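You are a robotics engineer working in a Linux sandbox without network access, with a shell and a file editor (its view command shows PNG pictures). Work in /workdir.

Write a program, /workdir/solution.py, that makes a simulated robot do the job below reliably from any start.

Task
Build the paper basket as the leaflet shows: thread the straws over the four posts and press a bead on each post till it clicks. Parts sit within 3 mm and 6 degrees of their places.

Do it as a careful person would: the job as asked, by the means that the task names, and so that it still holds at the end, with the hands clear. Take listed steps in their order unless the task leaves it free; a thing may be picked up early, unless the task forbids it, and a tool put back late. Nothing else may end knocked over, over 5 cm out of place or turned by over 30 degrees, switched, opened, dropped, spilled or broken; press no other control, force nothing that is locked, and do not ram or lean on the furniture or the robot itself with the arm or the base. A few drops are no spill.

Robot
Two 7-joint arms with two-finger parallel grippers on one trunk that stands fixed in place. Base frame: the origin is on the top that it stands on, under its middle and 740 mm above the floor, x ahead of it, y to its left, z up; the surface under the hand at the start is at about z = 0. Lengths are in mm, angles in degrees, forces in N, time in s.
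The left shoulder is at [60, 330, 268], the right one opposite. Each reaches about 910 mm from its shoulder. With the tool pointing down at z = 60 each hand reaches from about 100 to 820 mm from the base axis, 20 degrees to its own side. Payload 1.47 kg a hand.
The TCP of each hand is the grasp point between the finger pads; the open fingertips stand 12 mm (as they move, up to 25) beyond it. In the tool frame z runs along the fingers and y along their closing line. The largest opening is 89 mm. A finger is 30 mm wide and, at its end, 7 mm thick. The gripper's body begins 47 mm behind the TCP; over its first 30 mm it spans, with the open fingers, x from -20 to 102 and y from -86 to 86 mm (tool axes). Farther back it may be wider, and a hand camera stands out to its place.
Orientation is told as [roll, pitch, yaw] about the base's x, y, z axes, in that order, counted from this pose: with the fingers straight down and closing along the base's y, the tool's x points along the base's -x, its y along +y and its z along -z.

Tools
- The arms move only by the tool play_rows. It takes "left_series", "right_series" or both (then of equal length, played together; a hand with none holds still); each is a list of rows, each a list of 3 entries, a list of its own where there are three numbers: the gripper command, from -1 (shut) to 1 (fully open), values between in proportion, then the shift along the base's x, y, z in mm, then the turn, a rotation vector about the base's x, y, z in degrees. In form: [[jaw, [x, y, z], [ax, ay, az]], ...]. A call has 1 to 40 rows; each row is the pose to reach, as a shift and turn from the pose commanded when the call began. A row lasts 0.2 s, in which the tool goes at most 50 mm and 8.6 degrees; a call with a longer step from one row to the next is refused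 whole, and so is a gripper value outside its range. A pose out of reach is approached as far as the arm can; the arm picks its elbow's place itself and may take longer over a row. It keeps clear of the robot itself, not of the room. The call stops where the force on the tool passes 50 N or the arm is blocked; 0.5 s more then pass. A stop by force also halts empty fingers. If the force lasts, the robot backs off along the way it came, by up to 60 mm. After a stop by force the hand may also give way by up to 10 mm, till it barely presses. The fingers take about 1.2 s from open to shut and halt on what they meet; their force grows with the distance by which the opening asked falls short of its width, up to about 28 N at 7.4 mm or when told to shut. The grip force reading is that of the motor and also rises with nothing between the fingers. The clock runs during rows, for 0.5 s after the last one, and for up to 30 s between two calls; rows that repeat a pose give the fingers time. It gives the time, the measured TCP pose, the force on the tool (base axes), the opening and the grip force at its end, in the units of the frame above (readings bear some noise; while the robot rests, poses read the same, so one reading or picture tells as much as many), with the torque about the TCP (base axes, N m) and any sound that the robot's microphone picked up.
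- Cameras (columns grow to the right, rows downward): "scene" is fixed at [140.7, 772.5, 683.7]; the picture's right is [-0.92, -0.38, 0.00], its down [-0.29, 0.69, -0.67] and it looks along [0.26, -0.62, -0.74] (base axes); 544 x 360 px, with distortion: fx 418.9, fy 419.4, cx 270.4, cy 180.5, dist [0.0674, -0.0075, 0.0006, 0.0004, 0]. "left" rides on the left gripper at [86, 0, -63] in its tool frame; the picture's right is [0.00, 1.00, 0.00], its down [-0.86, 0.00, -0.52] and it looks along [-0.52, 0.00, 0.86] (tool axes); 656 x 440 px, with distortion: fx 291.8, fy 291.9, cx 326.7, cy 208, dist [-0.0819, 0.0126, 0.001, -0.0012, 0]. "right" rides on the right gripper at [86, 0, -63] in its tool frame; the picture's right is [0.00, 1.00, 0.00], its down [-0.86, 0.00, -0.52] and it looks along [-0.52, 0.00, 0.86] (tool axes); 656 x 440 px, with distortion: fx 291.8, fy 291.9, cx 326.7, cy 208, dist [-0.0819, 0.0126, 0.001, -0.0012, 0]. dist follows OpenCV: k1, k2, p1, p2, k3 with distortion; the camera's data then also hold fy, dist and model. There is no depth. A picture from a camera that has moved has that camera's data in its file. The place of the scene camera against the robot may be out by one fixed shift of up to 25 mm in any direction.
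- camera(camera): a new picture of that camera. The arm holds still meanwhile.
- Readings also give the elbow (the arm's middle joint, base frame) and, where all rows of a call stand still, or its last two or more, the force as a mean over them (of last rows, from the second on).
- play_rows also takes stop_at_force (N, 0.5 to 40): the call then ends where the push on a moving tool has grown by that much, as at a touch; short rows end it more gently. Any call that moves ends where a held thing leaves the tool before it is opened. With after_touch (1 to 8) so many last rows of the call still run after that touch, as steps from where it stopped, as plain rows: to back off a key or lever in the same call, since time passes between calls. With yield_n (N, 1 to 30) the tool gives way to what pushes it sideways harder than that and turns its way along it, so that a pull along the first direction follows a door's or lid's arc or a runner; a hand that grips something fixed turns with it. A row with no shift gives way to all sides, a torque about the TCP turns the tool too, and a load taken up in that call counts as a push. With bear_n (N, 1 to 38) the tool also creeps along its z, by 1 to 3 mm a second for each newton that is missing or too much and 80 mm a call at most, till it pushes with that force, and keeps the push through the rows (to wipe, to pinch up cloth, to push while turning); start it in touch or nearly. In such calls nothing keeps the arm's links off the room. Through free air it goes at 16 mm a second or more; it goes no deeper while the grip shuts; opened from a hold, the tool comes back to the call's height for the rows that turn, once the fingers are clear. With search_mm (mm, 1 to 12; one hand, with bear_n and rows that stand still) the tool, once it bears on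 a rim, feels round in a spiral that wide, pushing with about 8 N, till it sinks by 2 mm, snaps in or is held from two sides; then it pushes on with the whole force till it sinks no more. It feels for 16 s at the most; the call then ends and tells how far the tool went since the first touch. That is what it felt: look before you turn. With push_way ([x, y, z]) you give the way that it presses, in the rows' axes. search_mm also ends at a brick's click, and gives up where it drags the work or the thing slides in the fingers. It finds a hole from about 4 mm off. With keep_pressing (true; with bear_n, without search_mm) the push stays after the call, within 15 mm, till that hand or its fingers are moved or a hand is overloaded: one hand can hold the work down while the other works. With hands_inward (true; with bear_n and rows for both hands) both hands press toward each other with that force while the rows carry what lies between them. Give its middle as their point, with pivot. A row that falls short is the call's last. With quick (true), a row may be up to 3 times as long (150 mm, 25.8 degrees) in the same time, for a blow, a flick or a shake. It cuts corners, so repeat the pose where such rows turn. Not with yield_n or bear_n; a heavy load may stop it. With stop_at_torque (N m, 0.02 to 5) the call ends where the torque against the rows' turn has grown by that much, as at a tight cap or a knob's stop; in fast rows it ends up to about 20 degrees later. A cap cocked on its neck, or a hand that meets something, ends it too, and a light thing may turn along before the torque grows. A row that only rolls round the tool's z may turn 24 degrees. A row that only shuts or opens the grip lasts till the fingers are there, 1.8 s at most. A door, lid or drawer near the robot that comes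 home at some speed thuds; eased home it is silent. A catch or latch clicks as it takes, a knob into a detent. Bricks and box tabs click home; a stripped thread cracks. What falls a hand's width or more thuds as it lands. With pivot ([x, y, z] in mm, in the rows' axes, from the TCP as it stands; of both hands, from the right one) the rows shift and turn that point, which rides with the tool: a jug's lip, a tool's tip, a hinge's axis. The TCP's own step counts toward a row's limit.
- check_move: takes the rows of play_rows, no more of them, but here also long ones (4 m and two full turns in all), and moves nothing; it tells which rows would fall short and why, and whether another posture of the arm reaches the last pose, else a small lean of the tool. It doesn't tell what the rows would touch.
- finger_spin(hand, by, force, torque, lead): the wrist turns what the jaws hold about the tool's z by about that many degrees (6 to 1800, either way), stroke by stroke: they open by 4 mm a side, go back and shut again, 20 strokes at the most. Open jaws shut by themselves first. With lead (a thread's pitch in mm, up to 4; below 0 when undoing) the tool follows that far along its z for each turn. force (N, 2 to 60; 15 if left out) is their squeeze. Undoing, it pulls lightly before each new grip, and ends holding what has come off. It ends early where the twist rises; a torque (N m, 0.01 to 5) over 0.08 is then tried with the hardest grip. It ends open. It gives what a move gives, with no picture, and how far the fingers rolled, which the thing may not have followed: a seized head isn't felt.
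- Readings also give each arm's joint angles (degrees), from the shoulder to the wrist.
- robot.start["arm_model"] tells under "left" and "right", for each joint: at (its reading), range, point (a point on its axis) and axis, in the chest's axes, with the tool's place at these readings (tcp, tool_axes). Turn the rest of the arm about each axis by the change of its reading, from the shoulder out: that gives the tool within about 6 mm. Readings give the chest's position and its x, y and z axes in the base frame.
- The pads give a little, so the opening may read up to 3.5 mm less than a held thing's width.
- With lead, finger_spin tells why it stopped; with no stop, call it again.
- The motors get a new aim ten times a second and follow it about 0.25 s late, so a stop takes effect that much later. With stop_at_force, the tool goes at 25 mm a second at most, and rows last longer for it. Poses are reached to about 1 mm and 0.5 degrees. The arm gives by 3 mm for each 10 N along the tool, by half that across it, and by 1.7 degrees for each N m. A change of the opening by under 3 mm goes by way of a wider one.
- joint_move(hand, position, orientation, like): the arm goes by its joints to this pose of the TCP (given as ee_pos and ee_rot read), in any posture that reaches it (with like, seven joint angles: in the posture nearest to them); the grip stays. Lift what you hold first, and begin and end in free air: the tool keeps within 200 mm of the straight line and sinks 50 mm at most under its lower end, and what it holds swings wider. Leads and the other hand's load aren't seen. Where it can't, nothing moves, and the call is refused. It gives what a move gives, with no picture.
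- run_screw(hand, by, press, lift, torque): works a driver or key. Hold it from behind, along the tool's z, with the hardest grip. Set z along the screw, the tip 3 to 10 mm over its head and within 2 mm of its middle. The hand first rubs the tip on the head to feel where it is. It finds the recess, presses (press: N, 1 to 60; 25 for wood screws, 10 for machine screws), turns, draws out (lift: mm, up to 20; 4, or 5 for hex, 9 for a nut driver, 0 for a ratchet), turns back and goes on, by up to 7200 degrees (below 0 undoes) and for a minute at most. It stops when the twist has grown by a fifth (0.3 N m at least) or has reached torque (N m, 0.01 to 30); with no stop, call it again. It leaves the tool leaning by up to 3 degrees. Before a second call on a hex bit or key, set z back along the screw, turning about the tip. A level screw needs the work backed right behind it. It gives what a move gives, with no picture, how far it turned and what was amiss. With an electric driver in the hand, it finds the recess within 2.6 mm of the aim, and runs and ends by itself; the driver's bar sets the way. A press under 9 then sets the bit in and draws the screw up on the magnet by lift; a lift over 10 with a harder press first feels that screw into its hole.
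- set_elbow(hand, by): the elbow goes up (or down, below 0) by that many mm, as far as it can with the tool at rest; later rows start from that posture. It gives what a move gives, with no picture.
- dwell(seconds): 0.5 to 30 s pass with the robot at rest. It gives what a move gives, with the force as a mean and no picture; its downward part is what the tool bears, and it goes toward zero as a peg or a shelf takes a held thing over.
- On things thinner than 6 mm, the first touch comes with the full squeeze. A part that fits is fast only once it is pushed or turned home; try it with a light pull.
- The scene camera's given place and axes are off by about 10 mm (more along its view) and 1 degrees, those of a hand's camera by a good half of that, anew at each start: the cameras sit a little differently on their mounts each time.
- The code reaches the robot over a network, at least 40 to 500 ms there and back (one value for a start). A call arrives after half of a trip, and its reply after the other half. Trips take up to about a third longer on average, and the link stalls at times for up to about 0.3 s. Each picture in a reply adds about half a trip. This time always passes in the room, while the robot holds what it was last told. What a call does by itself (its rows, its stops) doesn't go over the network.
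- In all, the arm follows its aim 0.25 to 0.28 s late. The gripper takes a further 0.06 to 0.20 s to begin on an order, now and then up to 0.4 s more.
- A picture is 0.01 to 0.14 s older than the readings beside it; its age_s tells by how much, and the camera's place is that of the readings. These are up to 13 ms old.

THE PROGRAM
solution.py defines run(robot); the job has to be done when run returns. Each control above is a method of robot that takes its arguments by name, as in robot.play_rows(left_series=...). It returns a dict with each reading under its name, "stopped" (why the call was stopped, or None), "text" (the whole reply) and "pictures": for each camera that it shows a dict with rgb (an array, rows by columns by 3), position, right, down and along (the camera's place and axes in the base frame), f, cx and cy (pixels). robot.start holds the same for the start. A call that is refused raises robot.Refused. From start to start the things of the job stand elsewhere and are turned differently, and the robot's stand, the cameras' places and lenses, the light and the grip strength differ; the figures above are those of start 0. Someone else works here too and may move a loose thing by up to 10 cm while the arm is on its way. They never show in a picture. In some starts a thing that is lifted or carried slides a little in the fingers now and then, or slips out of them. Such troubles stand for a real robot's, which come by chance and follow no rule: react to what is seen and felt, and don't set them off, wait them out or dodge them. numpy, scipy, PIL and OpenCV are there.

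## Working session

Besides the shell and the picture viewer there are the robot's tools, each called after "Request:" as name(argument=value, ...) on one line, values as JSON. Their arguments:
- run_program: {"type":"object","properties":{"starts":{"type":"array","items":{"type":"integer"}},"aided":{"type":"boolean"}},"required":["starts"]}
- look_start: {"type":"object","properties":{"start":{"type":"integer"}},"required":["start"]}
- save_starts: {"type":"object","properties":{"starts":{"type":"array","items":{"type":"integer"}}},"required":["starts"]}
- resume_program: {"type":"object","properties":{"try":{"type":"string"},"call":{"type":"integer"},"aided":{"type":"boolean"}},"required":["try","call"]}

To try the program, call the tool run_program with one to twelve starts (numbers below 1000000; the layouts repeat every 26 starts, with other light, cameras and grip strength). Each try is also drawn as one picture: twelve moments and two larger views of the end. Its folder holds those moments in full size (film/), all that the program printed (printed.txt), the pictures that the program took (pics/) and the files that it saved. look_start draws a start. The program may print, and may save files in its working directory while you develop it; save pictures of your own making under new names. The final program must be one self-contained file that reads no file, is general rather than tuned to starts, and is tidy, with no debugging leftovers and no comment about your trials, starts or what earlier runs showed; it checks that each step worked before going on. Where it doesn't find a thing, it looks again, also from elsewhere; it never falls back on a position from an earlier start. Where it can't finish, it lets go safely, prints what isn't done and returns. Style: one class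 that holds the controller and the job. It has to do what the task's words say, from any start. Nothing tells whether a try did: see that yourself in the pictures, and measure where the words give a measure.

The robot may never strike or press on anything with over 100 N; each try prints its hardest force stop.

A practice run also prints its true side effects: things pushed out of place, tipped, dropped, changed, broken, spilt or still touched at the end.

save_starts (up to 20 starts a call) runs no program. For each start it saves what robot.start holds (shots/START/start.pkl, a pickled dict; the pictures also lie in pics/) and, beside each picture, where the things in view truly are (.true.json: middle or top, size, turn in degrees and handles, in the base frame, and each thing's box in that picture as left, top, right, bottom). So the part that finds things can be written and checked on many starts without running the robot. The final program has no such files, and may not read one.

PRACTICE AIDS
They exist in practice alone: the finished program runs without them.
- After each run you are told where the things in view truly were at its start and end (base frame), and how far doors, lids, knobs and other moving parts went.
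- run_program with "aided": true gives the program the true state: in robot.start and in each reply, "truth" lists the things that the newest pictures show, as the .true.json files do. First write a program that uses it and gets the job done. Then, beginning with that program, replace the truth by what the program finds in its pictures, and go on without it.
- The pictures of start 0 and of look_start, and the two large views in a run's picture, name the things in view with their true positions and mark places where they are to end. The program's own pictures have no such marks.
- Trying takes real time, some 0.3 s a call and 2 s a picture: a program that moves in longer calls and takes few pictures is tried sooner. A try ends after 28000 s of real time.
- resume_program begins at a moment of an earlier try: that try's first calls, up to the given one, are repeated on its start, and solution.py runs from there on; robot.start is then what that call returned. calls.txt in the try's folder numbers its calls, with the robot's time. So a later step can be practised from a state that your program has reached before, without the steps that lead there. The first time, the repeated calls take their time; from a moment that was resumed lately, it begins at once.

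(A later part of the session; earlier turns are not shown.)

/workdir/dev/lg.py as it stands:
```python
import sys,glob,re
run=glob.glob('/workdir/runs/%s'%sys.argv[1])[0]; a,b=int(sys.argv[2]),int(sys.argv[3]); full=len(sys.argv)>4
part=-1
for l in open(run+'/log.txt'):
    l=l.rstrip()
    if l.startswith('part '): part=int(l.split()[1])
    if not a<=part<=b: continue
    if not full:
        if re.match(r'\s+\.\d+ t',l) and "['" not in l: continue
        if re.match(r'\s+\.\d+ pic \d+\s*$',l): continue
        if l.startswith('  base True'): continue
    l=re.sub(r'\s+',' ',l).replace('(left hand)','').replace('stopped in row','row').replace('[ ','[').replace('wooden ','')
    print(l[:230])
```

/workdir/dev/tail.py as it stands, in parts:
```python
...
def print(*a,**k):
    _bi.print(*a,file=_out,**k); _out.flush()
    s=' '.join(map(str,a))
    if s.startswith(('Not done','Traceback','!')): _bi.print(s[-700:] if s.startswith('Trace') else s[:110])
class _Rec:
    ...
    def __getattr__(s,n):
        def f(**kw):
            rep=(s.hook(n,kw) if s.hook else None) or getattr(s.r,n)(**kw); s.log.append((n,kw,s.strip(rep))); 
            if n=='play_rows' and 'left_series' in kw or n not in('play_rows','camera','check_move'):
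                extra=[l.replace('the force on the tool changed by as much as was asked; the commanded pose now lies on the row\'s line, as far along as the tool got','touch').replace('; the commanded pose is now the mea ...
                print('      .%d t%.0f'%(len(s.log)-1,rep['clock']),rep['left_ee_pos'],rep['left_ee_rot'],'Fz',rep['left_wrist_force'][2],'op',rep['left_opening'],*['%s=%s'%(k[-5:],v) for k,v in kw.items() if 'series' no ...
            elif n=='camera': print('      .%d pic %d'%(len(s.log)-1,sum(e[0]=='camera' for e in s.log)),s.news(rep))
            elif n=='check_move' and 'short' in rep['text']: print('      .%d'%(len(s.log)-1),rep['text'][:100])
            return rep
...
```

Request:
run_program(starts=[39,40,41,42,43,44], aided=true)

```text
start 39: the program ran to its end; ended at 829 s after 371 calls; force stops 0; side effects: none; picture: runs/020_start39/film.png
truly, at the start (base frame, mm): basket base middle [353.0, 243.0, 38.0], turned -84.0 degrees; blue straw middle [324.0, 75.0, 6.0], turned -90.0 degrees; blue straw middle [167.0, 385.0, 6.0], turned -87.0 degrees; black straw middle [456.0, 339.0, 6.0], turned -94.0 degrees; black straw middle [152.0, 117.0, 6.0], turned -72.0 degrees; purple straw middle [218.0, 414.0, 6.0], turned -77.0 degrees; purple straw middle [465.0, 119.0, 6.0], turned -91.0 degrees; black straw middle [249.0, 38.0, 6.0], turned -52.0 degrees; black straw middle [359.0, 431.0, 6.0], turned -98.0 degrees; teal straw middle [409.0, 430.0, 6.0], turned -90.0 degrees; teal straw middle [385.0, 46.0, 6.0], turned -60.0 degrees; wooden bead middle [278.0, 389.0, 8.0], turned 25.0 degrees; wooden bead middle [190.0, 259.0, 8.0], turned 12.0 degrees; wooden bead middle [235.0, 226.0, 8.0],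 turned 29.0 degrees; wooden bead middle [253.0, 150.0, 8.0], turned 23.0 degrees; bearing block middle [408.0, -90.0, 14.0], turned -96.0 degrees
truly, at the end (base frame, mm): basket base middle [356.0, 244.0, 38.0], turned -83.0 degrees; blue straw middle [406.0, 250.0, 14.0], turned -83.0 degrees; blue straw middle [306.0, 238.0, 14.0], turned -83.0 degrees; black straw middle [351.0, 294.0, 25.0], turned 7.0 degrees; black straw middle [362.0, 195.0, 47.0], turned 7.0 degrees; purple straw middle [307.0, 238.0, 36.0], turned -83.0 degrees; purple straw middle [405.0, 250.0, 36.0], turned 97.0 degrees; black straw middle [361.0, 195.0, 25.0], turned 6.0 degrees; black straw middle [350.0, 293.0, 47.0], turned -173.0 degrees; teal straw middle [405.0, 250.0, 58.0], turned -83.0 degrees; teal straw middle [306.0, 238.0, 58.0], turned -84.0 degrees; wooden bead middle [400.0, 299.0, 71.0], turned -155.0 degrees; wooden bead middle [312.0, 189.0, 71.0], turned 26.0 degrees; wooden bead middle [300.0, 288.0, 71.0], turned 29.0 degrees; wooden bead middle [411.0, 200.0, 71.0], turned -158.0 degrees; leaflet middle [587.0, 183.0, 133.0], turned -89.0 degrees
! part 4: DROP
! part 6: DROP
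! part 7: DROP

start 40: the program ran to its end; ended at 1150 s after 563 calls; force stops 0; side effects: none; picture: runs/020_start40/film.png
truly, at the start (base frame, mm): basket base middle [361.0, 253.0, 38.0], turned -84.0 degrees; blue straw middle [315.0, 71.0, 6.0], turned -99.0 degrees; blue straw middle [270.0, 436.0, 6.0], turned -82.0 degrees; black straw middle [351.0, 437.0, 6.0], turned -87.0 degrees; black straw middle [130.0, 115.0, 6.0], turned -95.0 degrees; purple straw middle [180.0, 308.0, 6.0], turned -96.0 degrees; purple straw middle [408.0, 77.0, 6.0], turned -78.0 degrees; black straw middle [178.0, 95.0, 6.0], turned -86.0 degrees; black straw middle [317.0, 411.0, 6.0], turned -89.0 degrees; teal straw middle [419.0, 416.0, 6.0], turned -92.0 degrees; teal straw middle [364.0, 61.0, 6.0], turned -90.0 degrees; wooden bead middle [257.0, 312.0, 8.0], turned -4.0 degrees; wooden bead middle [246.0, 251.0, 8.0], turned -15.0 degrees; wooden bead middle [268.0, 151.0, 8.0], turned 3.0 degrees; wooden bead middle [228.0, 122.0, 8.0], turned -27.0 degrees; leaflet middle [559.0, 319.0, 133.0], turned -86.0 degrees
truly, at the end (base frame, mm): basket base middle [366.0, 254.0, 38.0], turned -83.0 degrees; blue straw middle [415.0, 259.0, 14.0], turned -83.0 degrees; blue straw middle [316.0, 248.0, 14.0], turned -83.0 degrees; black straw middle [372.0, 204.0, 25.0], turned -173.0 degrees; black straw middle [372.0, 204.0, 47.0], turned 6.0 degrees; purple straw middle [316.0, 248.0, 36.0], turned -83.0 degrees; purple straw middle [416.0, 259.0, 36.0], turned 97.0 degrees; black straw middle [361.0, 303.0, 47.0], turned 6.0 degrees; black straw middle [361.0, 303.0, 25.0], turned -173.0 degrees; teal straw middle [416.0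, 259.0, 58.0], turned -83.0 degrees; teal straw middle [316.0, 248.0, 58.0], turned 96.0 degrees; wooden bead middle [310.0, 298.0, 71.0], turned 115.0 degrees; wooden bead middle [322.0, 198.0, 71.0], turned 164.0 degrees; wooden bead middle [421.0, 210.0, 71.0], turned 140.0 degrees; wooden bead middle [410.0, 309.0, 71.0], turned -174.0 degrees; leaflet middle [559.0, 319.0, 133.0], turned -86.0 degrees
! part 0: DROP
! part 3: DROP
! part 4: the fingers missed a purple part
! part 4: DROP
! part 9: DROP
! part 10: DROP

start 41: the program ran to its end; ended at 2832 s after 1161 calls; force stops 0; side effects: none; picture: runs/020_start41/film.png
truly, at the start (base frame, mm): basket base middle [351.0, 233.0, 38.0], turned -95.0 degrees; blue straw middle [305.0, 51.0, 6.0], turned -86.0 degrees; blue straw middle [261.0, 411.0, 6.0], turned -84.0 degrees; black straw middle [349.0, 417.0, 6.0], turned -91.0 degrees; black straw middle [210.0, 61.0, 6.0], turned -110.0 degrees; purple straw middle [189.0, 418.0, 6.0], turned -69.0 degrees; purple straw middle [413.0, 70.0, 6.0], turned -81.0 degrees; black straw middle [270.0, 71.0, 6.0], turned -88.0 degrees; black straw middle [300.0, 413.0, 6.0], turned -91.0 degrees; teal straw middle [389.0, 385.0, 6.0], turned -87.0 degrees; teal straw middle [364.0, 58.0, 6.0], turned -88.0 degrees; wooden bead middle [171.0, 201.0, 8.0], turned -21.0 degrees; wooden bead middle [242.0, 296.0, 8.0], turned -3.0 degrees; wooden bead middle [209.0, 255.0, 8.0], turned -6.0 degrees; wooden bead middle [229.0, 203.0, 8.0], turned -12.0 degrees; bearing block middle [473.0, -85.0, 14.0], turned -83.0 degrees
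truly, at the end (base frame, mm): basket base middle [352.0, 230.0, 38.0], turned -95.0 degrees; blue straw middle [303.0, 233.0, 14.0], turned 85.0 degrees; blue straw middle [401.0, 226.0, 14.0], turned -95.0 degrees; black straw middle [357.0, 279.0, 25.0], turned -5.0 degrees; black straw middle [347.0, 180.0, 47.0], turned -5.0 degrees; purple straw middle [303.0, 234.0, 36.0], turned 85.0 degrees; purple straw middle [401.0, 226.0, 36.0], turned -95.0 degrees; black straw middle [348.0, 180.0, 25.0], turned -5.0 degrees; black straw middle [357.0, 279.0, 47.0], turned 175.0 degrees; teal straw middle [401.0, 225.0, 58.0], turned -95.0 degrees; teal straw middle [302.0, 234.0, 58.0], turned -95.0 degrees; wooden bead middle [398.0, 176.0, 71.0], turned -139.0 degrees; wooden bead middle [216.0, 180.0, 8.0], turned -20.0 degrees; wooden bead middle [406.0, 276.0, 71.0], turned 175.0 degrees; wooden bead middle [229.0, 203.0, 8.0], turned -12.0 degrees; leaflet middle [577.0, 339.0, 133.0], turned -80.0 degrees
! part 0: DROP
! part 0: the fingers missed a blue part
! part 1: the fingers missed a blue part
! part 1: the fingers missed a blue part
! part 1: a blue part is not where it was
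! part 5: DROP
! part 7: DROP
! part 9: DROP
! part 12: no bead part is to be seen
! part 12: a bead part is not where it was
! part 12: no bead part is to be seen
! part 12: a bead part is not where it was
! part 12: no bead part is to be seen
Not done: no bead part is to be seen. Still to be mounted: bead, bead.

start 42: the program ran to its end; ended at 1506 s after 680 calls; force stops 1, the hardest at 50 N; side effects: none; picture: runs/020_start42/film.png
truly, at the start (base frame, mm): basket base middle [384.0, 248.0, 38.0], turned -94.0 degrees; blue straw middle [322.0, 46.0, 6.0], turned -91.0 degrees; blue straw middle [267.0, 349.0, 6.0], turned -86.0 degrees; black straw middle [452.0, 416.0, 6.0], turned -88.0 degrees; black straw middle [153.0, 60.0, 6.0], turned -125.0 degrees; purple straw middle [190.0, 402.0, 6.0], turned -85.0 degrees; purple straw middle [427.0, 65.0, 6.0], turned -58.0 degrees; black straw middle [272.0, 37.0, 6.0], turned -74.0 degrees; black straw middle [321.0, 456.0, 6.0], turned -77.0 degrees; teal straw middle [398.0, 428.0, 6.0], turned -92.0 degrees; teal straw middle [359.0, 59.0, 6.0], turned -83.0 degrees; wooden bead middle [160.0, 266.0, 8.0], turned -10.0 degrees; wooden bead middle [255.0, 166.0, 8.0], turned -15.0 degrees; wooden bead middle [258.0, 249.0, 8.0], turned 7.0 degrees; wooden bead middle [287.0, 130.0, 8.0], turned 9.0 degrees; leaflet middle [580.0, 367.0, 133.0], turned -90.0 degrees
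truly, at the end (base frame, mm): basket base middle [374.0, 260.0, 38.0], turned -95.0 degrees; blue straw middle [423.0, 256.0, 14.0], turned -95.0 degrees; blue straw middle [325.0, 264.0, 14.0], turned -95.0 degrees; black straw middle [379.0, 309.0, 25.0], turned -4.0 degrees; black straw middle [379.0, 309.0, 47.0], turned 176.0 degrees; purple straw middle [325.0, 263.0, 36.0], turned -95.0 degrees; purple straw middle [424.0, 256.0, 36.0], turned 86.0 degrees; black straw middle [371.0, 210.0, 25.0], turned -5.0 degrees; black straw middle [371.0, 210.0, 47.0], turned -4.0 degrees; teal straw middle [424.0, 255.0, 58.0], turned -95.0 degrees; teal straw middle [325.0, 263.0, 58.0], turned -95.0 degrees; wooden bead middle [320.0, 214.0, 71.0], turned -115.0 degrees; wooden bead middle [428.0, 305.0, 71.0], turned 175.0 degrees; wooden bead middle [328.0, 313.0, 71.0], turned -85.0 degrees; wooden bead middle [420.0, 206.0, 71.0], turned -49.0 degrees; leaflet middle [580.0, 367.0, 133.0], turned -90.0 degrees
! part 4: DROP
! part 6: the fingers missed a black part
! part 9: DROP
! part 9: a teal part is not where it was
! part 10: DROP
! part 10: a bead lies in the basket
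! part 10: a bead part does not show in its place

start 43: the program ran to its end; ended at 790 s after 408 calls; force stops 0; side effects: none; picture: runs/020_start43/film.png
truly, at the start (base frame, mm): basket base middle [318.0, 242.0, 38.0], turned -96.0 degrees; blue straw middle [318.0, 42.0, 6.0], turned -96.0 degrees; blue straw middle [276.0, 449.0, 6.0], turned -99.0 degrees; black straw middle [372.0, 430.0, 6.0], turned -97.0 degrees; black straw middle [126.0, 108.0, 6.0], turned -61.0 degrees; purple straw middle [174.0, 407.0, 6.0], turned -71.0 degrees; purple straw middle [411.0, 56.0, 6.0], turned -94.0 degrees; black straw middle [245.0, 32.0, 6.0], turned -52.0 degrees; black straw middle [330.0, 440.0, 6.0], turned -89.0 degrees; teal straw middle [414.0, 463.0, 6.0], turned -90.0 degrees; teal straw middle [370.0, 68.0, 6.0], turned -86.0 degrees; wooden bead middle [283.0, 353.0, 8.0], turned -13.0 degrees; wooden bead middle [173.0, 216.0, 8.0], turned -29.0 degrees; wooden bead middle [214.0, 274.0, 8.0], turned 28.0 degrees; wooden bead middle [194.0, 150.0, 8.0], turned 33.0 degrees; bearing block middle [473.0, -85.0, 14.0], turned -83.0 degrees
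truly, at the end (base frame, mm): basket base middle [319.0, 244.0, 38.0], turned -97.0 degrees; blue straw middle [369.0, 238.0, 14.0], turned -97.0 degrees; blue straw middle [270.0, 250.0, 14.0], turned -97.0 degrees; black straw middle [326.0, 293.0, 25.0], turned 173.0 degrees; black straw middle [314.0, 195.0, 47.0], turned -7.0 degrees; purple straw middle [270.0, 250.0, 36.0], turned -97.0 degrees; purple straw middle [369.0, 238.0, 36.0], turned -97.0 degrees; black straw middle [314.0, 195.0, 25.0], turned -7.0 degrees; black straw middle [326.0, 294.0, 47.0], turned -7.0 degrees; teal straw middle [270.0, 251.0, 58.0], turned -97.0 degrees; teal straw middle [369.0, 238.0, 58.0], turned -97.0 degrees; wooden bead middle [375.0, 288.0, 71.0], turned 175.0 degrees; wooden bead middle [276.0, 300.0, 71.0], turned 151.0 degrees; wooden bead middle [264.0, 200.0, 71.0], turned 39.0 degrees; wooden bead middle [363.0, 188.0, 71.0], turned -117.0 degrees; leaflet middle [585.0, 254.0, 133.0], turned -98.0 degrees
! part 1: DROP
! part 2: DROP
! part 3: DROP
! part 4: DROP
! part 4: the fingers missed a purple part

start 44: the program ran to its end; ended at 971 s after 485 calls; force stops 0; side effects: none; picture: runs/020_start44/film.png
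truly, at the start (base frame, mm): basket base middle [331.0, 242.0, 38.0], turned -105.0 degrees; blue straw middle [308.0, 62.0, 6.0], turned -93.0 degrees; blue straw middle [155.0, 389.0, 6.0], turned -111.0 degrees; black straw middle [281.0, 416.0, 6.0], turned -91.0 degrees; black straw middle [154.0, 176.0, 6.0], turned -64.0 degrees; purple straw middle [237.0, 414.0, 6.0], turned -102.0 degrees; purple straw middle [461.0, 73.0, 6.0], turned -78.0 degrees; black straw middle [257.0, 37.0, 6.0], turned -75.0 degrees; black straw middle [361.0, 403.0, 6.0], turned -108.0 degrees; teal straw middle [467.0, 371.0, 6.0], turned -67.0 degrees; teal straw middle [381.0, 65.0, 6.0], turned -98.0 degrees; wooden bead middle [177.0, 299.0, 8.0], turned -3.0 degrees; wooden bead middle [218.0, 316.0, 8.0], turned -7.0 degrees; wooden bead middle [185.0, 263.0, 8.0], turned -16.0 degrees; wooden bead middle [216.0, 130.0, 8.0], turned -14.0 degrees; bearing block middle [408.0, -90.0, 14.0], turned -96.0 degrees
truly, at the end (base frame, mm): basket base middle [338.0, 240.0, 38.0], turned -106.0 degrees; blue straw middle [386.0, 225.0, 14.0], turned -106.0 degrees; blue straw middle [290.0, 253.0, 14.0], turned -106.0 degrees; black straw middle [352.0, 288.0, 47.0], turned 165.0 degrees; black straw middle [324.0, 192.0, 47.0], turned -16.0 degrees; purple straw middle [290.0, 253.0, 36.0], turned -106.0 degrees; purple straw middle [386.0, 226.0, 36.0], turned -106.0 degrees; black straw middle [325.0, 192.0, 25.0], turned -16.0 degrees; black straw middle [352.0, 288.0, 25.0], turned -15.0 degrees; teal straw middle [290.0, 253.0, 58.0], turned -106.0 degrees; teal straw middle [386.0, 226.0, 58.0], turned 74.0 degrees; wooden bead middle [276.0, 205.0, 71.0],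 turned 120.0 degrees; wooden bead middle [399.0, 274.0, 71.0], turned 30.0 degrees; wooden bead middle [303.0, 301.0, 71.0], turned 150.0 degrees; wooden bead middle [372.0, 178.0, 71.0], turned -15.0 degrees; drive roller middle [272.0, -120.0, 21.0], turned 180.0 degrees
! part 0: the fingers missed a blue part
! part 2: DROP
! part 6: DROP
! part 8: DROP
! part 9: DROP
! part 13: DROP
```

```bash
cd /workdir && python3 dev/lg.py 020_start41 0 1 | cut -c1-140 | grep -v "HELD\|pressed\|share" | head -40; python3 dev/lg.py 020_start41 12 12 | cut -c1-140 | head -12; grep -n "bead \[21[0-9]\. 1" runs/020_start41/log.txt | cut -c1-150 | head -3
```

```text
part 0
 take blue [305.1 53. 5.5] 93.5 grip [305.1 53. 27. -266.5 0. 0. ] shift 0 op 26.0 slant 0 cost 2.0
! part 0: DROP
# part 0: a part slipped out of the fingers
 .26 pic 8 ['blue straw [330. 431. 6.] y85.0 t180']
 stray None
 take blue [329.6 429.3 5.5] 84.5 grip [329.6 429.3 27. -95.5 0. 0. ] shift 0 op 26.0 slant 0 cost 58.0
 .44 t112 [328.6, 429.3, 36.2] [-0.2, -0.2, -95.3] Fz 1.2 op 26.2 force=4 ['row 10 : touch']
! part 0: the fingers missed a blue part
 stray None
 take blue [261.2 409.7 5.5] 96.3 grip [261.2 409.7 27. -83.7 0. 0. ] shift 0 op 26.0 slant 0 cost 0.1
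 in hand [0.2 0. 22.8 0. 0. ] [1.7 -0.1 22.8 -0. -0. ] 61/63@-0
 .74 t178 [400.5, 228.5, 36.3] [-0.1, 0.1, -94.7] Fz 0.4 op 12.7 force=5 ['row 15 : touch']
 .77 pic 27 ['blue straw [401. 230. 14.] y-95.0 t0']
part 1
 take blue [329.6 429.5 5.5] 84.6 grip [329.6 429.5 27. -95.4 0. 0. ] shift 0 op 26.0 slant 0 cost 57.8
 .81 t192 [329.7, 427.6, 36.1] [0.0, -0.1, -95.3] Fz 1.6 op 25.9 force=4 ['row 10 : touch']
! part 1: the fingers missed a blue part
 stray None
 take blue [330.2 433. 5.5] 84.6 grip [330.2 433. 27. -275.4 0. 0. ] shift 0 op 26.0 slant 0 cost 59.3
 .104 t248 [331.3, 431.4, 35.9] [-0.1, 0.1, 84.6] Fz 1.0 op 25.9 force=4 ['row 10 : touch']
! part 1: the fingers missed a blue part
 stray None
 take blue [330. 429.3 5.5] 84.4 grip [330. 429.3 27. -95.6 0. 0. ] shift 0 op 26.0 slant 0 cost 82.6
 .127 t304 [331.1, 429.3, 36.1] [0.1, 0.0, -95.8] Fz 0.4 op 25.9 force=4 ['row 10 : touch']
# part 1: the fingers missed a blue part
 stray None
 take blue [330.3 432.8 5.5] 84.5 grip [330.3 432.8 27. -275.5 0. 0. ] shift 0 op 26.0 slant 0 cost 85.0
 .150 t358 [329.7, 431.5, 36.1] [0.1, 0.1, 84.6] Fz 0.7 op 25.9 force=4 ['row 10 : touch']
# part 1: the fingers missed a blue part
 stray None
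! part 1: a blue part is not where it was
 stray None
 take blue [330.5 433.1 5.5] 84.3 grip [324.9 377.8 30.6 -275.7 20. 0. ] shift -50 op 21.0 slant 0 cost 83.5
 LAY DOWN [-61.3 0. 4. -20. 0. ] 13.2
 .198 t469 [253.6, 390.1, 30.0] [0.0, 19.8, 84.3] Fz 0.1 op 13.0 force=3 ['row 12 : touch']
 .201 pic 74 ['blue straw [259. 444. 6.] y84.0 t180']
 take blue [259.7 446.3 5.5] 84.1 grip [259.7 446.3 27. -275.9 0. 0. ] shift 0 op 26.0 slant 0 cost 0.4
 in hand [-0.7 0. 20.5 0. 0. ] [0.8 -0.1 20.5 -0.1 -0.1] 60/63@-0
 .212 t497 [302.0, 239.1, 34.1] [-0.1, 0.1, 85.3] Fz 1.0 op 12.6 force=5 ['row 15 : touch']
part 12
! part 12: no bead part is to be seen
 stray None
! part 12: a bead part is not where it was
 stray None
! part 12: no bead part is to be seen
 stray None
# part 12: no bead part is to be seen
 stray None
! part 12: a bead part is not where it was
 stray None
# part 12: no bead part is to be seen
599:      .483 pic 140 ['wooden bead [216. 180.   8.] y-20.0 t180']
```

```bash
cd /workdir && grep -n "50 N\|passed\|blocked" runs/020_start42/log.txt | cut -c1-260; python3 dev/lg.py 020_start42 9 10 | cut -c1-150 | grep -v "HELD\|pressed\|share" | head -44
```

```text
635:      .502 t1127 [337.6, 145.5, 25.3] [-0.1, -0.1, -114.8] Fz 1.4 op 16.4 force=3 ['stops so far: 1, the hardest at 50 N', 'stopped in row 19 (left hand): the force on the tool passed its limit at 50 N (the readings are from after the stop)']
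636:      .503 t1128 [337.5, 145.5, 25.2] [-0.1, -0.1, -114.8] Fz 0.2 op 29.7 ['stops so far: 1, the hardest at 50 N']
637:      .504 t1130 [336.5, 147.2, 120.3] [0.2, -0.1, -114.8] Fz -0.2 op 29.7 ['stops so far: 1, the hardest at 50 N']
639:      .507 t1134 [337.1, 146.6, 120.1] [-0.1, -0.1, -114.8] Fz -0.4 op 29.7 ['stops so far: 1, the hardest at 50 N']
642:      .509 t1140 [337.9, 144.4, 26.8] [-0.1, -0.1, -114.7] Fz -0.2 op 29.7 force=4 ['stops so far: 1, the hardest at 50 N']
643:      .510 t1141 [336.8, 144.1, 26.7] [-0.1, -0.1, -114.8] Fz -0.1 op 16.6 ['stops so far: 1, the hardest at 50 N']
644:      .511 t1143 [336.4, 144.9, 118.8] [0.0, -0.1, -114.8] Fz 0.1 op 16.6 ['stops so far: 1, the hardest at 50 N']
645:      .512 t1145 [393.3, 168.7, 119.0] [0.1, 0.0, -94.7] Fz 0.7 op 16.6 ['stops so far: 1, the hardest at 50 N']
649:      .514 t1147 [424.3, 202.6, 120.3] [0.0, -0.1, -94.7] Fz -0.4 op 16.6 ['stops so far: 1, the hardest at 50 N']
650:      .515 t1153 [423.1, 203.3, 89.6] [0.0, 0.0, -94.8] Fz 0.9 op 16.6 force=3 ['stops so far: 1, the hardest at 50 N', 'stopped in row 23 (left hand): touch']
651:      .516 t1154 [423.5, 203.2, 89.5] [0.0, 0.0, -94.8] Fz 1.3 op 16.6 force=6 ['stops so far: 1, the hardest at 50 N', 'stopped in row 3 (left hand): touch']
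652:      .517 t1156 [423.9, 203.0, 89.6] [0.0, 0.0, -94.8] Fz 0.5 op 16.6 force=10 ['stops so far: 1, the hardest at 50 N', 'stopped in row 4 (left hand): touch']
653:      .518 t1158 [424.5, 202.4, 86.8] [0.1, 0.0, -94.8] Fz 11.3 op 16.6 force=14 ['stops so far: 1, the hardest at 50 N']
655:      .519 t1160 [390.0, 174.3, 116.3] [0.0, 0.0, -94.8] Fz -0.3 op 16.6 ['stops so far: 1, the hardest at 50 N']
659:      .521 t1162 [421.4, 206.5, 117.6] [0.0, -0.1, -95.2] Fz 0.2 op 16.6 ['stops so far: 1, the hardest at 50 N']
660:      .522 t1167 [421.7, 206.1, 87.1] [0.0, -0.1, -95.3] Fz 0.9 op 16.6 force=3 ['stops so far: 1, the hardest at 50 N', 'stopped in row 23 (left hand): touch']
661:      .523 t1169 [421.7, 205.8, 87.1] [0.0, 0.0, -95.3] Fz 1.6 op 16.6 force=6 ['stops so far: 1, the hardest at 50 N', 'stopped in row 2 (left hand): touch']
662:      .524 t1170 [421.7, 205.7, 86.9] [0.2, -0.1, -95.3] Fz 6.1 op 16.6 force=10 ['stops so far: 1, the hardest at 50 N']
663:      .525 t1172 [422.5, 205.3, 86.6] [0.2, 0.0, -95.3] Fz 13.5 op 16.6 force=14 ['stops so far: 1, the hardest at 50 N']
665:      .526 t1173 [386.5, 174.1, 116.5] [0.0, 0.0, -95.3] Fz -0.4 op 16.6 ['stops so far: 1, the hardest at 50 N']
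669:      .528 t1175 [419.1, 208.4, 115.9] [0.0, -0.1, -94.8] Fz 0.5 op 16.6 ['stops so far: 1, the hardest at 50 N']
670:      .529 t1181 [419.1, 208.9, 87.0] [0.0, -0.1, -94.8] Fz 0.8 op 16.6 force=3 ['stops so far: 1, the hardest at 50 N', 'stopped in row 23 (left hand): touch']
671:      .530 t1182 [419.5, 208.8, 87.0] [0.0, 0.0, -94.8] Fz 1.2 op 16.6 force=6 ['stops so far: 1, the hardest at 50 N', 'stopped in row 2 (left hand): touch']
672:      .531 t1184 [419.5, 208.4, 86.8] [0.2, 0.0, -94.7] Fz 7.3 op 16.6 force=10 ['stops so far: 1, the hardest at 50 N']
673:      .532 t1185 [420.2, 208.1, 86.4] [0.1, 0.0, -94.7] Fz 13.7 op 16.6 force=14 ['stops so far: 1, the hardest at 50 N']
675:      .533 t1187 [386.2, 177.5, 115.6] [0.0, 0.0, -94.8] Fz -0.6 op 16.6 ['stops so far: 1, the hardest at 50 N']
679:      .535 t1189 [417.3, 213.3, 115.5] [-0.1, -0.1, -94.7] Fz -0.7 op 16.6 ['stops so far: 1, the hardest at 50 N']
680:      .536 t1193 [417.2, 212.8, 100.2] [0.0, 0.0, -94.8] Fz 1.2 op 16.6 force=3 ['stops so far: 1, the hardest at 50 N', 'stopped in row 14 (left hand): touch']
682:      .537 t1194 [417.2, 215.1, 170.2] [0.0, 0.0, -94.7] Fz -0.1 op 16.6 ['stops so far: 1, the hardest at 50 N']
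685:      .539 t1197 [337.0, 144.7, 171.1] [0.1, 0.2, -114.8] Fz 0.5 op 16.6 ['stops so far: 1, the hardest at 50 N']
686:      .540 t1204 [337.0, 142.4, 25.3] [0.1, 0.2, -114.7] Fz 0.2 op 16.6 force=3 ['stops so far: 1, the hardest at 50 N', 'stopped in row 19 (left hand): touch']
687:      .541 t1206 [336.9, 142.3, 25.3] [0.1, 0.2, -114.7] Fz -0.2 op 29.5 ['stops so far: 1, the hardest at 50 N']
688:      .542 t1207 [335.7, 142.2, 121.4] [0.3, 0.2, -114.8] Fz 0.3 op 29.5 ['stops so far: 1, the hardest at 50 N']
690:      .545 t1211 [337.8, 144.4, 120.9] [-0.3, -0.2, -115.3] Fz -0.6 op 29.5 ['stops so far: 1, the hardest at 50 N']
693:      .547 t1217 [339.1, 145.6, 25.9] [-0.3, -0.2, -115.3] Fz 0.2 op 29.5 force=4 ['stops so far: 1, the hardest at 50 N']
694:      .548 t1219 [339.7, 144.5, 26.0] [-0.3, -0.2, -115.3] Fz -0.3 op 16.4 ['stops so far: 1, the hardest at 50 N']
695:      .549 t1220 [338.9, 144.1, 118.2] [-0.2, -0.2, -115.3] Fz -0.9 op 16.4 ['stops so far: 1, the hardest at 50 N']
696:      .550 t1222 [386.2, 180.5, 118.1] [-0.2, -0.2, -95.5] Fz -0.2 op 16.4 ['stops so far: 1, the hardest at 50 N']
700:      .552 t1224 [419.7, 212.3, 120.1] [-0.3, -0.2, -95.5] Fz 0.2 op 16.4 ['stops so far: 1, the hardest at 50 N']
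701:      .553 t1230 [419.1, 211.8, 88.9] [-0.3, -0.2, -95.5] Fz 1.1 op 16.4 force=3 ['stops so far: 1, the hardest at 50 N', 'stopped in row 23 (left hand): touch']
702:      .554 t1231 [419.3, 211.7, 88.8] [-0.3, -0.2, -95.5] Fz 1.3 op 16.4 force=6 ['stops so far: 1, the hardest at 50 N', 'stopped in row 3 (left hand): touch']
703:      .555 t1233 [419.3, 211.4, 88.3] [-0.3, -0.2, -95.5] Fz -0.1 op 16.4 force=10 ['stops so far: 1, the hardest at 50 N', 'stopped in row 4 (left hand): touch']
704:      .556 t1235 [419.7, 211.0, 87.8] [-0.3, -0.2, -95.5] Fz 2.4 op 16.4 force=14 ['stops so far: 1, the hardest at 50 N', 'stopped in row 4 (left hand): touch']
706:      .557 t1237 [418.5, 211.8, 87.9] [-0.3, -0.2, -95.5] Fz -0.6 op 30.1 ['stops so far: 1, the hardest at 50 N']
707:      .558 t1238 [417.9, 211.1, 120.2] [-0.2, -0.2, -95.5] Fz 0.6 op 29.7 ['stops so far: 1, the hardest at 50 N']
712:      .560 t1240 [418.8, 211.3, 170.1] [-0.2, -0.2, -95.5] Fz -0.4 op 29.7 ['stops so far: 1, the hardest at 50 N']
713:      .561 t1242 [373.0, 259.9, 190.2] [0.0, 14.9, -102.4] Fz 0.7 op 29.7 ['stops so far: 1, the hardest at 50 N']
716:      .563 t1251 [364.0, 272.6, 169.8] [0.2, 0.2, -52.6] Fz 0.5 op 29.7 ['stops so far: 1, the hardest at 50 N']
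718:      .565 t1255 [381.5, 272.6, 169.3] [0.2, 0.1, -122.5] Fz -0.5 op 29.7 ['stops so far: 1, the hardest at 50 N']
720:      .567 t1259 [388.0, 256.8, 169.9] [0.0, 0.1, 167.5] Fz -0.7 op 29.7 ['stops so far: 1, the hardest at 50 N']
722:      .569 t1263 [374.6, 244.9, 169.7] [-0.1, 0.1, 97.5] Fz 0.1 op 29.7 ['stops so far: 1, the hardest at 50 N']
724:      .571 t1268 [359.5, 252.8, 169.6] [0.3, 0.1, 27.5] Fz -0.2 op 29.7 ['stops so far: 1, the hardest at 50 N']
727:      .573 t1277 [418.9, 205.8, 170.1] [0.1, 0.1, -94.6] Fz 0.2 op 0.0 ['stops so far: 1, the hardest at 50 N']
728:      .574 t1278 [419.9, 206.6, 120.2] [0.1, 0.1, -94.7] Fz -0.6 op 0.0 ['stops so far: 1, the hardest at 50 N']
729:      .575 t1282 [419.1, 206.4, 102.3] [0.1, 0.1, -94.7] Fz 1.7 op 0.0 force=3 ['stops so far: 1, the hardest at 50 N', 'stopped in row 14 (left hand): touch']
730:      .576 t1283 [419.8, 206.3, 102.5] [0.1, 0.1, -94.7] Fz 1.0 op 0.0 force=6 ['stops so far: 1, the hardest at 50 N', 'stopped in row 3 (left hand): touch']
731:      .577 t1285 [420.0, 205.8, 102.4] [0.1, 0.1, -94.7] Fz 0.9 op 0.0 force=10 ['stops so far: 1, the hardest at 50 N', 'stopped in row 4 (left hand): touch']
732:      .578 t1287 [420.6, 205.5, 101.9] [0.3, 0.1, -94.6] Fz 12.7 op 0.0 force=14 ['stops so far: 1, the hardest at 50 N']
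734:      .579 t1289 [419.2, 206.4, 116.3] [0.1, 0.1, -94.7] Fz 0.2 op 0.0 ['stops so far: 1, the hardest at 50 N']
735:      .581 t1292 [418.2, 211.6, 167.3] [0.2, 0.1, -94.7] Fz 0.1 op 30.1 ['stops so far: 1, the hardest at 50 N']
737:      .582 t1296 [419.0, 212.1, 86.5] [0.1, 0.1, -94.7] Fz 0.0 op 30.1 force=4 ['stops so far: 1, the hardest at 50 N']
738:      .583 t1298 [419.0, 212.0, 86.7] [0.1, 0.1, -94.7] Fz -0.4 op 16.1 ['stops so far: 1, the hardest at 50 N']
739:      .584 t1300 [417.7, 212.3, 116.5] [0.1, 0.1, -94.7] Fz 0.2 op 16.1 ['stops so far: 1, the hardest at 50 N']
741:      .586 t1304 [349.1, 150.8, 117.8] [0.2, 65.1, -94.8] Fz 0.7 op 16.1 ['stops so far: 1, the hardest at 50 N']
742:      .587 t1309 [348.2, 150.7, 24.5] [0.5, 65.0, -94.4] Fz 1.1 op 16.1 force=3 ['stops so far: 1, the hardest at 50 N', 'stopped in row 13 (left hand): touch']
743:      .588 t1310 [348.2, 150.7, 24.5] [0.5, 65.0, -94.4] Fz 0.2 op 29.8 ['stops so far: 1, the hardest at 50 N']
744:      .589 t1312 [346.8, 151.4, 119.9] [0.5, 64.9, -94.4] Fz 0.0 op 29.8 ['stops so far: 1, the hardest at 50 N']
746:      .591 t1316 [290.0, 429.0, 219.7] [-0.1, -0.1, -90.1] Fz 0.7 op 29.8 ['stops so far: 1, the hardest at 50 N']
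748:      .593 t1321 [291.5, 88.6, 220.2] [-0.1, 0.0, -90.1] Fz -0.1 op 29.8 ['stops so far: 1, the hardest at 50 N']
750:      .596 t1326 [349.6, 164.9, 118.4] [-0.3, -0.1, -94.8] Fz 0.3 op 29.8 ['stops so far: 1, the hardest at 50 N']
753:      .598 t1332 [350.4, 164.4, 27.1] [-0.3, -0.1, -94.8] Fz 0.3 op 29.8 force=4 ['stops so far: 1, the hardest at 50 N']
754:      .599 t1333 [350.4, 164.3, 27.3] [-0.2, -0.1, -94.8] Fz 0.1 op 16.5 ['stops so far: 1, the hardest at 50 N']
755:      .600 t1335 [347.4, 164.4, 120.1] [-0.2, -0.1, -94.8] Fz 0.8 op 16.5 ['stops so far: 1, the hardest at 50 N']
756:      .601 t1336 [386.3, 179.3, 122.2] [-0.2, -0.1, -94.8] Fz -0.1 op 16.5 ['stops so far: 1, the hardest at 50 N']
760:      .603 t1338 [386.5, 178.9, 170.8] [-0.3, -0.1, -94.8] Fz 0.0 op 16.5 ['stops so far: 1, the hardest at 50 N']
763:      .605 t1342 [350.6, 146.8, 170.4] [0.3, 65.2, -94.5] Fz -0.1 op 16.5 ['stops so far: 1, the hardest at 50 N']
764:      .606 t1349 [349.9, 148.3, 24.1] [0.2, 65.1, -94.5] Fz 0.8 op 16.5 force=3 ['stops so far: 1, the hardest at 50 N', 'stopped in row 19 (left hand): touch']
765:      .607 t1351 [349.9, 148.3, 24.0] [0.2, 65.1, -94.5] Fz 0.9 op 29.8 ['stops so far: 1, the hardest at 50 N']
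766:      .608 t1353 [349.0, 148.7, 119.0] [0.2, 65.1, -94.6] Fz 0.2 op 29.8 ['stops so far: 1, the hardest at 50 N']
768:      .611 t1358 [351.8, 163.0, 120.2] [0.0, -0.1, -94.8] Fz 0.3 op 29.8 ['stops so far: 1, the hardest at 50 N']
771:      .613 t1364 [349.9, 162.6, 27.7] [-0.1, 0.0, -94.7] Fz 0.7 op 29.8 force=4 ['stops so far: 1, the hardest at 50 N']
772:      .614 t1366 [349.8, 162.5, 27.7] [0.0, 0.0, -94.8] Fz -0.7 op 16.8 ['stops so far: 1, the hardest at 50 N']
773:      .615 t1368 [348.9, 162.4, 120.0] [0.0, -0.1, -94.8] Fz -0.6 op 16.8 ['stops so far: 1, the hardest at 50 N']
774:      .616 t1369 [386.0, 178.3, 119.8] [-0.3, -0.2, -94.9] Fz -0.1 op 16.8 ['stops so far: 1, the hardest at 50 N']
778:      .618 t1371 [419.7, 211.3, 120.4] [-0.3, -0.2, -94.9] Fz -0.3 op 16.8 ['stops so far: 1, the hardest at 50 N']
779:      .619 t1376 [419.0, 210.4, 91.2] [-0.3, -0.1, -94.9] Fz 0.5 op 16.8 force=3 ['heard: snap', 'stops so far: 1, the hardest at 50 N', 'stopped in row 22 (left hand): touch']
781:      .620 t1378 [419.0, 210.4, 91.1] [-0.3, -0.1, -94.9] Fz 1.1 op 30.1 ['stops so far: 1, the hardest at 50 N']
782:      .621 t1379 [418.9, 211.1, 120.7] [-0.2, -0.1, -94.9] Fz 0.0 op 30.1 ['stops so far: 1, the hardest at 50 N']
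787:      .624 t1383 [252.4, 170.2, 119.9] [0.2, 0.1, -95.2] Fz -0.3 op 30.1 ['stops so far: 1, the hardest at 50 N']
790:      .626 t1389 [256.2, 170.2, 26.3] [0.1, 0.1, -95.2] Fz 0.6 op 30.1 force=4 ['stops so far: 1, the hardest at 50 N']
791:      .627 t1391 [256.3, 170.1, 26.4] [0.1, 0.1, -95.2] Fz 0.2 op 17.7 ['stops so far: 1, the hardest at 50 N']
792:      .628 t1393 [255.0, 170.1, 119.7] [0.1, 0.0, -95.2] Fz 0.6 op 16.8 ['stops so far: 1, the hardest at 50 N']
793:      .629 t1399 [400.2, 336.1, 120.9] [0.0, 0.0, 85.1] Fz 0.7 op 16.8 ['stops so far: 1, the hardest at 50 N']
797:      .631 t1401 [427.5, 299.3, 119.8] [0.1, -0.1, 85.1] Fz -1.1 op 16.8 ['stops so far: 1, the hardest at 50 N']
798:      .632 t1406 [427.1, 301.8, 89.6] [0.1, -0.1, 85.6] Fz 1.2 op 16.8 force=3 ['heard: snap', 'stops so far: 1, the hardest at 50 N', 'stopped in row 23 (left hand): touch']
800:      .633 t1408 [427.1, 301.8, 89.5] [0.1, -0.1, 85.6] Fz -0.1 op 29.8 ['stops so far: 1, the hardest at 50 N']
801:      .634 t1409 [427.4, 302.4, 120.6] [0.0, -0.1, 85.6] Fz 0.5 op 29.8 ['stops so far: 1, the hardest at 50 N']
806:      .637 t1414 [263.7, 247.5, 118.7] [-0.1, 0.1, 175.3] Fz -0.1 op 29.8 ['stops so far: 1, the hardest at 50 N']
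809:      .639 t1420 [262.8, 248.9, 26.7] [-0.1, 0.0, 175.2] Fz 0.5 op 29.8 force=4 ['stops so far: 1, the hardest at 50 N']
810:      .640 t1422 [262.5, 249.1, 26.4] [-0.1, 0.1, 175.2] Fz 0.1 op 17.5 ['stops so far: 1, the hardest at 50 N']
811:      .641 t1424 [263.3, 249.4, 120.5] [0.0, 0.1, 175.2] Fz 0.1 op 17.5 ['stops so far: 1, the hardest at 50 N']
812:      .642 t1428 [360.2, 340.5, 119.4] [-0.1, -0.1, 85.3] Fz 0.4 op 17.5 ['stops so far: 1, the hardest at 50 N']
816:      .644 t1430 [326.7, 307.1, 118.6] [0.0, -0.1, 85.3] Fz -0.7 op 17.5 ['stops so far: 1, the hardest at 50 N']
817:      .645 t1435 [326.9, 308.5, 89.8] [-0.1, 0.0, 85.4] Fz 0.8 op 17.5 force=3 ['heard: snap', 'stops so far: 1, the hardest at 50 N', 'stopped in row 23 (left hand): touch']
819:      .646 t1437 [326.9, 308.5, 89.7] [-0.1, 0.0, 85.4] Fz -0.3 op 29.6 ['stops so far: 1, the hardest at 50 N']
820:      .647 t1438 [327.2, 308.5, 120.3] [-0.1, 0.0, 85.4] Fz 0.4 op 29.6 ['stops so far: 1, the hardest at 50 N']
825:      .650 t1444 [248.8, 283.0, 119.2] [0.0, 50.0, 10.2] Fz -0.7 op 29.6 ['stops so far: 1, the hardest at 50 N']
828:      .652 t1451 [168.6, 266.9, 30.2] [0.1, 50.0, 10.3] Fz 0.8 op 29.6 force=4 ['stops so far: 1, the hardest at 50 N']
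829:      .653 t1453 [169.0, 267.1, 30.2] [0.1, 50.0, 10.3] Fz 0.6 op 17.8 ['stops so far: 1, the hardest at 50 N']
830:      .654 t1455 [250.1, 283.0, 119.1] [0.1, 50.0, 10.3] Fz 0.2 op 17.8 ['stops so far: 1, the hardest at 50 N']
832:      .656 t1464 [289.9, 396.9, 120.2] [0.2, 50.0, 50.4] Fz 0.5 op 17.8 ['stops so far: 1, the hardest at 50 N']
833:      .657 t1469 [288.9, 396.4, 30.4] [0.2, 50.0, 50.3] Fz 0.1 op 17.8 force=3 ['stops so far: 1, the hardest at 50 N', 'stopped in row 12 (left hand): touch']
834:      .658 t1470 [288.8, 396.4, 30.3] [0.2, 50.0, 50.3] Fz 0.7 op 30.1 ['stops so far: 1, the hardest at 50 N']
835:      .659 t1472 [288.5, 397.3, 119.9] [0.1, 49.8, 50.3] Fz -0.2 op 30.1 ['stops so far: 1, the hardest at 50 N']
837:      .662 t1477 [278.4, 385.2, 118.8] [0.0, -0.1, 50.2] Fz 1.0 op 30.1 ['stops so far: 1, the hardest at 50 N']
841:      .664 t1483 [280.3, 386.9, 26.6] [0.0, 0.0, 50.2] Fz 0.1 op 30.1 force=4 ['stops so far: 1, the hardest at 50 N']
842:      .665 t1485 [280.2, 386.9, 26.6] [0.0, 0.0, 50.2] Fz -0.4 op 18.3 ['stops so far: 1, the hardest at 50 N']
843:      .666 t1486 [281.1, 384.9, 120.4] [0.0, 0.0, 50.2] Fz -0.4 op 18.3 ['stops so far: 1, the hardest at 50 N']
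844:      .667 t1493 [347.1, 181.7, 119.5] [-0.3, -0.2, -95.2] Fz -0.7 op 18.3 ['stops so far: 1, the hardest at 50 N']
848:      .669 t1495 [320.6, 217.8, 118.8] [-0.3, -0.1, -95.3] Fz 0.0 op 18.3 ['stops so far: 1, the hardest at 50 N']
849:      .670 t1500 [320.3, 217.3, 90.2] [0.0, 0.0, -94.9] Fz 1.0 op 18.3 force=3 ['heard: snap', 'stops so far: 1, the hardest at 50 N', 'stopped in row 22 (left hand): touch']
851:      .671 t1502 [320.3, 217.3, 90.2] [0.0, 0.0, -94.9] Fz -1.0 op 30.0 ['stops so far: 1, the hardest at 50 N']
852:      .672 t1503 [320.2, 216.3, 121.1] [0.1, 0.0, -94.9] Fz 0.2 op 30.0 ['stops so far: 1, the hardest at 50 N']
856:      .674 t1506 [329.8, 330.4, 299.6] [0.0, -0.2, -90.1] Fz 0.4 op 30.0 ['stops so far: 1, the hardest at 50 N']
part 9
 take teal [358.4 60. 5.5] 96.6 grip [358.4 60. 27. -263.4 0. 0. ] shift 0 op 26.0 slant 0 cost 0.1
! part 9: DROP
# part 9: a part slipped out of the fingers
 .233 pic 60 ['teal straw [298. 321. 7.] y-118.0 t90']
 stray None
! part 9: a teal part is not where it was
 stray None
 take teal [295.9 317.8 5.5] 62.4 grip [319.1 362.1 27. -117.6 0. 0. ] shift -50 op 26.0 slant 0 cost 42.8
 LAY DOWN [-50. 0. 21.5 0. 0. ] 11.1
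 .279 pic 78 ['teal straw [313. 383. 7.] y-119.0 t90']
 take teal [311.7 380.2 5.5] 61.1 grip [311.7 380.2 27. -118.9 0. 0. ] shift 0 op 26.0 slant 0 cost 0.3
 in hand [-0.2 0. 22.1 0. 0. ] None 23/63@-45 22/63@-44
# part 9: not mounted
 LAY DOWN [-0.2 0. 22.1 0. 0. ] 11.2
 .298 pic 83 ['teal straw [319. 376. 7.] y-133.0 t90']
 take teal [317.4 373.9 5.5] 46.7 grip [317.4 373.9 27. -133.3 0. 0. ] shift 0 op 26.0 slant 0 cost 0.5
 in hand [0.1 0. 22.2 0. 0. ] None 23/63@-41 23/63@-40
# part 9: not mounted
 LAY DOWN [0.1 0. 22.2 0. 0. ] 11.2
 take teal [317.8 374.3 5.5] 47.0 grip [317.8 374.3 27. -133. 0. 0. ] shift 0 op 26.0 slant 0 cost 0.5
 in hand [-0.1 0. 21. 0. 0. ] None 21/63@-41 24/63@-25
# part 9: not mounted
 LAY DOWN [-0.1 0. 21. 0. 0. ] 11.3
 take teal [318.2 373.4 5.5] 46.7 grip [318.2 373.4 27. -133.3 0. 0. ] shift 0 op 26.0 slant 0 cost 0.5
 in hand [-0.1 0. 21.5 0. 0. ] None 21/63@-29 22/63@-27
# part 9: not mounted
 LAY DOWN [-0.1 0. 21.5 0. 0. ] 11.1
 .355 pic 98 ['teal straw [328. 368. 6.] y-133.0 t180']
 take teal [326.3 366.3 5.5] 46.9 grip [326.3 366.3 27. -133.1 0. 0. ] shift 0 op 26.0 slant 0 cost 0.5
 in hand [-0.5 0. 21.6 0. 0. ] [1.5 0.1 21.6 -0.1 -0. ] 63/63@-0
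 .370 t820 [335.5, 250.5, 79.1] [0.1, 0.1, -93.4] Fz 1.0 op 12.9 force=5 ['row 4 : touch']
 .373 pic 103 ['teal straw [336. 252. 58.] y-93.0 t180']
part 10
 take bead [285.9 129.2 7.5] 0.0 grip [290.4 133.2 27. -138.4 0. 0. ] shift -6 op 30.0 slant 0 cost 0.8
! part 10: DROP
# part 10: a part slipped out of the fingers
 .386 pic 105 ['bead [373. 230. 16.] y-32.0 t180']
 stray (array([373.3, 229.3, 16.1]), np.float64(0.0), np.float64(0.0))
 .399 t896 [374.0, 229.3, 47.1] [-0.2, 0.0, -93.1] Fz 2.2 op 0.0 force=2 ['row 20 : touch']
! part 10: a bead lies in the basket
 .404 pic 111 ['bead [379. 237. 16.] y-32.0 t180']
 stray (array([378.9, 237.6, 16.3]), np.float64(0.0), np.float64(0.0))
 take bead [378.9 237.6 16.3] 0.0 grip [384.9 237.2 35.8 -183.1 0. 0. ] shift -6 op 25.0 slant 0 cost 7.0
```

```bash
cd /workdir && sed -i "s/if not l.startswith(('left_',/if not l.startswith(('stops so far','left_',/" dev/tail.py && sed -i "s/    l=re.sub(r'\\\\s+',' ',l)/    l=re.sub(r'\\\\s+',' ',re.sub(r\"'stops so far[^']*',? ?\",'',l))/" dev/lg.py && python3 dev/lg.py 020_start41 10 11 | cut -c1-140 | grep -v "HELD\|pressed\|share"; sed -n 590,599p runs/020_start41/log.txt | cut -c1-110; python3 -c "import scipy;print(scipy.__version__)"; for s in 43:4 40:4 44:0 42:6; do python3 dev/lg.py 020_start${s%:*} ${s#*:} ${s#*:} | grep -B2 -A1 "missed" | cut -c1-130; done
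```

```text
part 10
 take bead [242.4 296.6 7.5] 0.0 grip [239.3 287.6 29.6 -109.1 50. 0. ] shift 0 op 30.0 slant 1 cost 54.0
 LAY DOWN [-12.2 0. 22. -50. 0. ] 17.6
 .469 t1070 [202.8, 146.3, 30.8] [-0.1, 49.9, -109.2] Fz 1.3 op 17.6 force=3 ['row 12 : touch']
 .472 pic 138 ['bead [206. 154. 8.] y-4.0 t0']
 take bead [204.6 152.1 7.5] 0.0 grip [206.6 157.8 27. -109.1 0. 0. ] shift -6 op 30.0 slant 0 cost 0.3
# part 10: a part slipped out of the fingers
 .483 pic 140 ['bead [216. 180. 8.] y-20.0 t180']
 stray None
 take bead [171.1 200.9 7.5] 0.0 grip [173.1 201.3 31.1 -349. 35. 0. ] shift 0 op 30.0 slant 1 cost 50.4
 LAY DOWN [-11.5 0. 20.8 -35. 0. ] 17.6
 .509 t1166 [196.1, 141.5, 30.9] [-0.3, 35.3, 10.8] Fz 0.3 op 16.8 force=3 ['row 12 : touch']
 .512 pic 150 ['bead [194. 141. 8.] y-31.0 t0']
 take bead [195.9 141. 7.5] 0.0 grip [190.1 139.8 27. -349. 0. 0. ] shift -6 op 30.0 slant 0 cost 0.3
 in hand [-6.3 0. 20.2 0. 0. ] [-4.6 -0.1 20.2 -0. 0. ] 24/24@-0
 .522 t1199 [397.7, 182.3, 91.6] [-0.1, -0.1, -93.6] Fz -2.0 op 16.6 force=3 ['heard: snap', 'row 21 : touch']
 .525 pic 153 ['bead [398. 177. 71.] y-138.0 t0']
part 11
 take bead [208.2 254.8 7.5] 0.0 grip [208.5 252.8 31.1 -79.4 35. 0. ] shift 0 op 30.0 slant 1 cost 51.1
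 LAY DOWN [-13.1 0. 21. -35. 0. ] 17.5
 .534 t1224 [191.9, 141.4, 31.6] [0.1, 34.9, -79.4] Fz 0.3 op 16.6 force=3 ['row 12 : touch']
 take bead [192.4 139.5 7.5] 0.0 grip [191.3 145.4 27. -79.4 0. 0. ] shift -6 op 30.0 slant 0 cost 10.4
 in hand [-6.5 0. 19.4 0. 0. ] [-7.2 -0.1 19.4 -0. 0. ] 24/24@-0
 .547 t1255 [404.7, 269.9, 90.5] [-0.2, 0.0, 85.8] Fz -1.1 op 16.8 force=3 ['heard: snap', 'row 22 : touch']
 .550 pic 158 ['black straw [357. 279. 25.] y-5.0 t0', 'black straw [347. 180. 47.] y-5.0 t0', 'bead [406. 276. 71.] y175.0 t0']
  take bead [204.6 152.1   7.5] 0.0 grip [ 206.6  157.8   27.  -109.1    0.     0. ] shift -6 op 30.0 slant 0 
      .476 t1084 [207.8, 157.8, 26.2] [0.0, -0.1, -109.0] Fz 0.2 op 29.7 force=4 
      .477 t1086 [207.6, 157.9, 26.1] [0.1, -0.1, -109.0] Fz 0.5 op 17.8 
      .478 t1088 [207.7, 158.0, 118.0] [0.3, -0.2, -109.0] Fz 0.6 op 0.0 
      .479 t1089 [207.7, 157.7, 118.0] [0.1, -0.1, -109.0] Fz -0.2 op 29.8 
      .480 t1091 [207.5, 157.8, 141.0] [0.1, -0.2, -109.0] Fz -0.4 op 29.8 
# part 10: a part slipped out of the fingers
      .481 t1092 [206.3, 159.0, 171.3] [0.2, -0.2, -109.0] Fz -1.4 op 29.8 
      .482 t1094 [349.2, 232.5, 190.4] [-0.7, 15.1, -108.9] Fz 0.5 op 29.8 
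      .483 pic 140 ['wooden bead [216. 180.   8.] y-20.0 t180']
1.16.1
 take purple [303.4 215.7 27.7] -143.9 grip [303.4 215.7 49.2 -323.9 0. 0. ] shift 0 op 26.0 slant 0 cost 47.7
 .187 t386 [303.3, 215.7, 55.1] [0.0, -0.2, 36.1] Fz 1.1 op 25.9 force=4 ['row 12 : touch']
! part 4: the fingers missed a purple part
 stray (array([303.6, 217. , 28. ]), np.float64(-142.8), np.float64(16.0))
 take purple [407.8 79.2 5.5] 102.1 grip [407.8 79.2 27. -257.9 0. 0. ] shift 0 op 26.0 slant 0 cost 0.9
 .272 t542 [409.1, 79.0, 33.7] [-0.2, -0.3, 102.2] Fz 0.4 op 25.8 force=4 ['row 10 : touch']
! part 4: the fingers missed a purple part
 .277 pic 64 ['purple straw [417. 5. 6.] y-79.0 t0']
 take blue [307.7 63. 5.5] 86.5 grip [307.7 63. 27. -273.5 0. 0. ] shift 0 op 26.0 slant 0 cost 2.0
 .17 t41 [308.1, 62.8, 28.3] [0.2, -0.1, 86.6] Fz 0.7 op 25.7 force=4 ['row 10 : touch']
! part 0: the fingers missed a blue part
 .23 pic 8 ['blue straw [343. 88. 6.] y-97.0 t0']
 take black [321.8 454.7 5.5] 103.4 grip [321.8 454.7 27. -76.6 0. 0. ] shift 0 op 26.0 slant 0 cost 0.2
 .151 t339 [321.7, 456.1, 36.2] [0.2, 0.1, -76.3] Fz 0.3 op 26.0 force=4 ['row 10 : touch']
! part 6: the fingers missed a black part
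 .156 pic 38 ['black straw [293. 516. 6.] y-76.0 t0']
```

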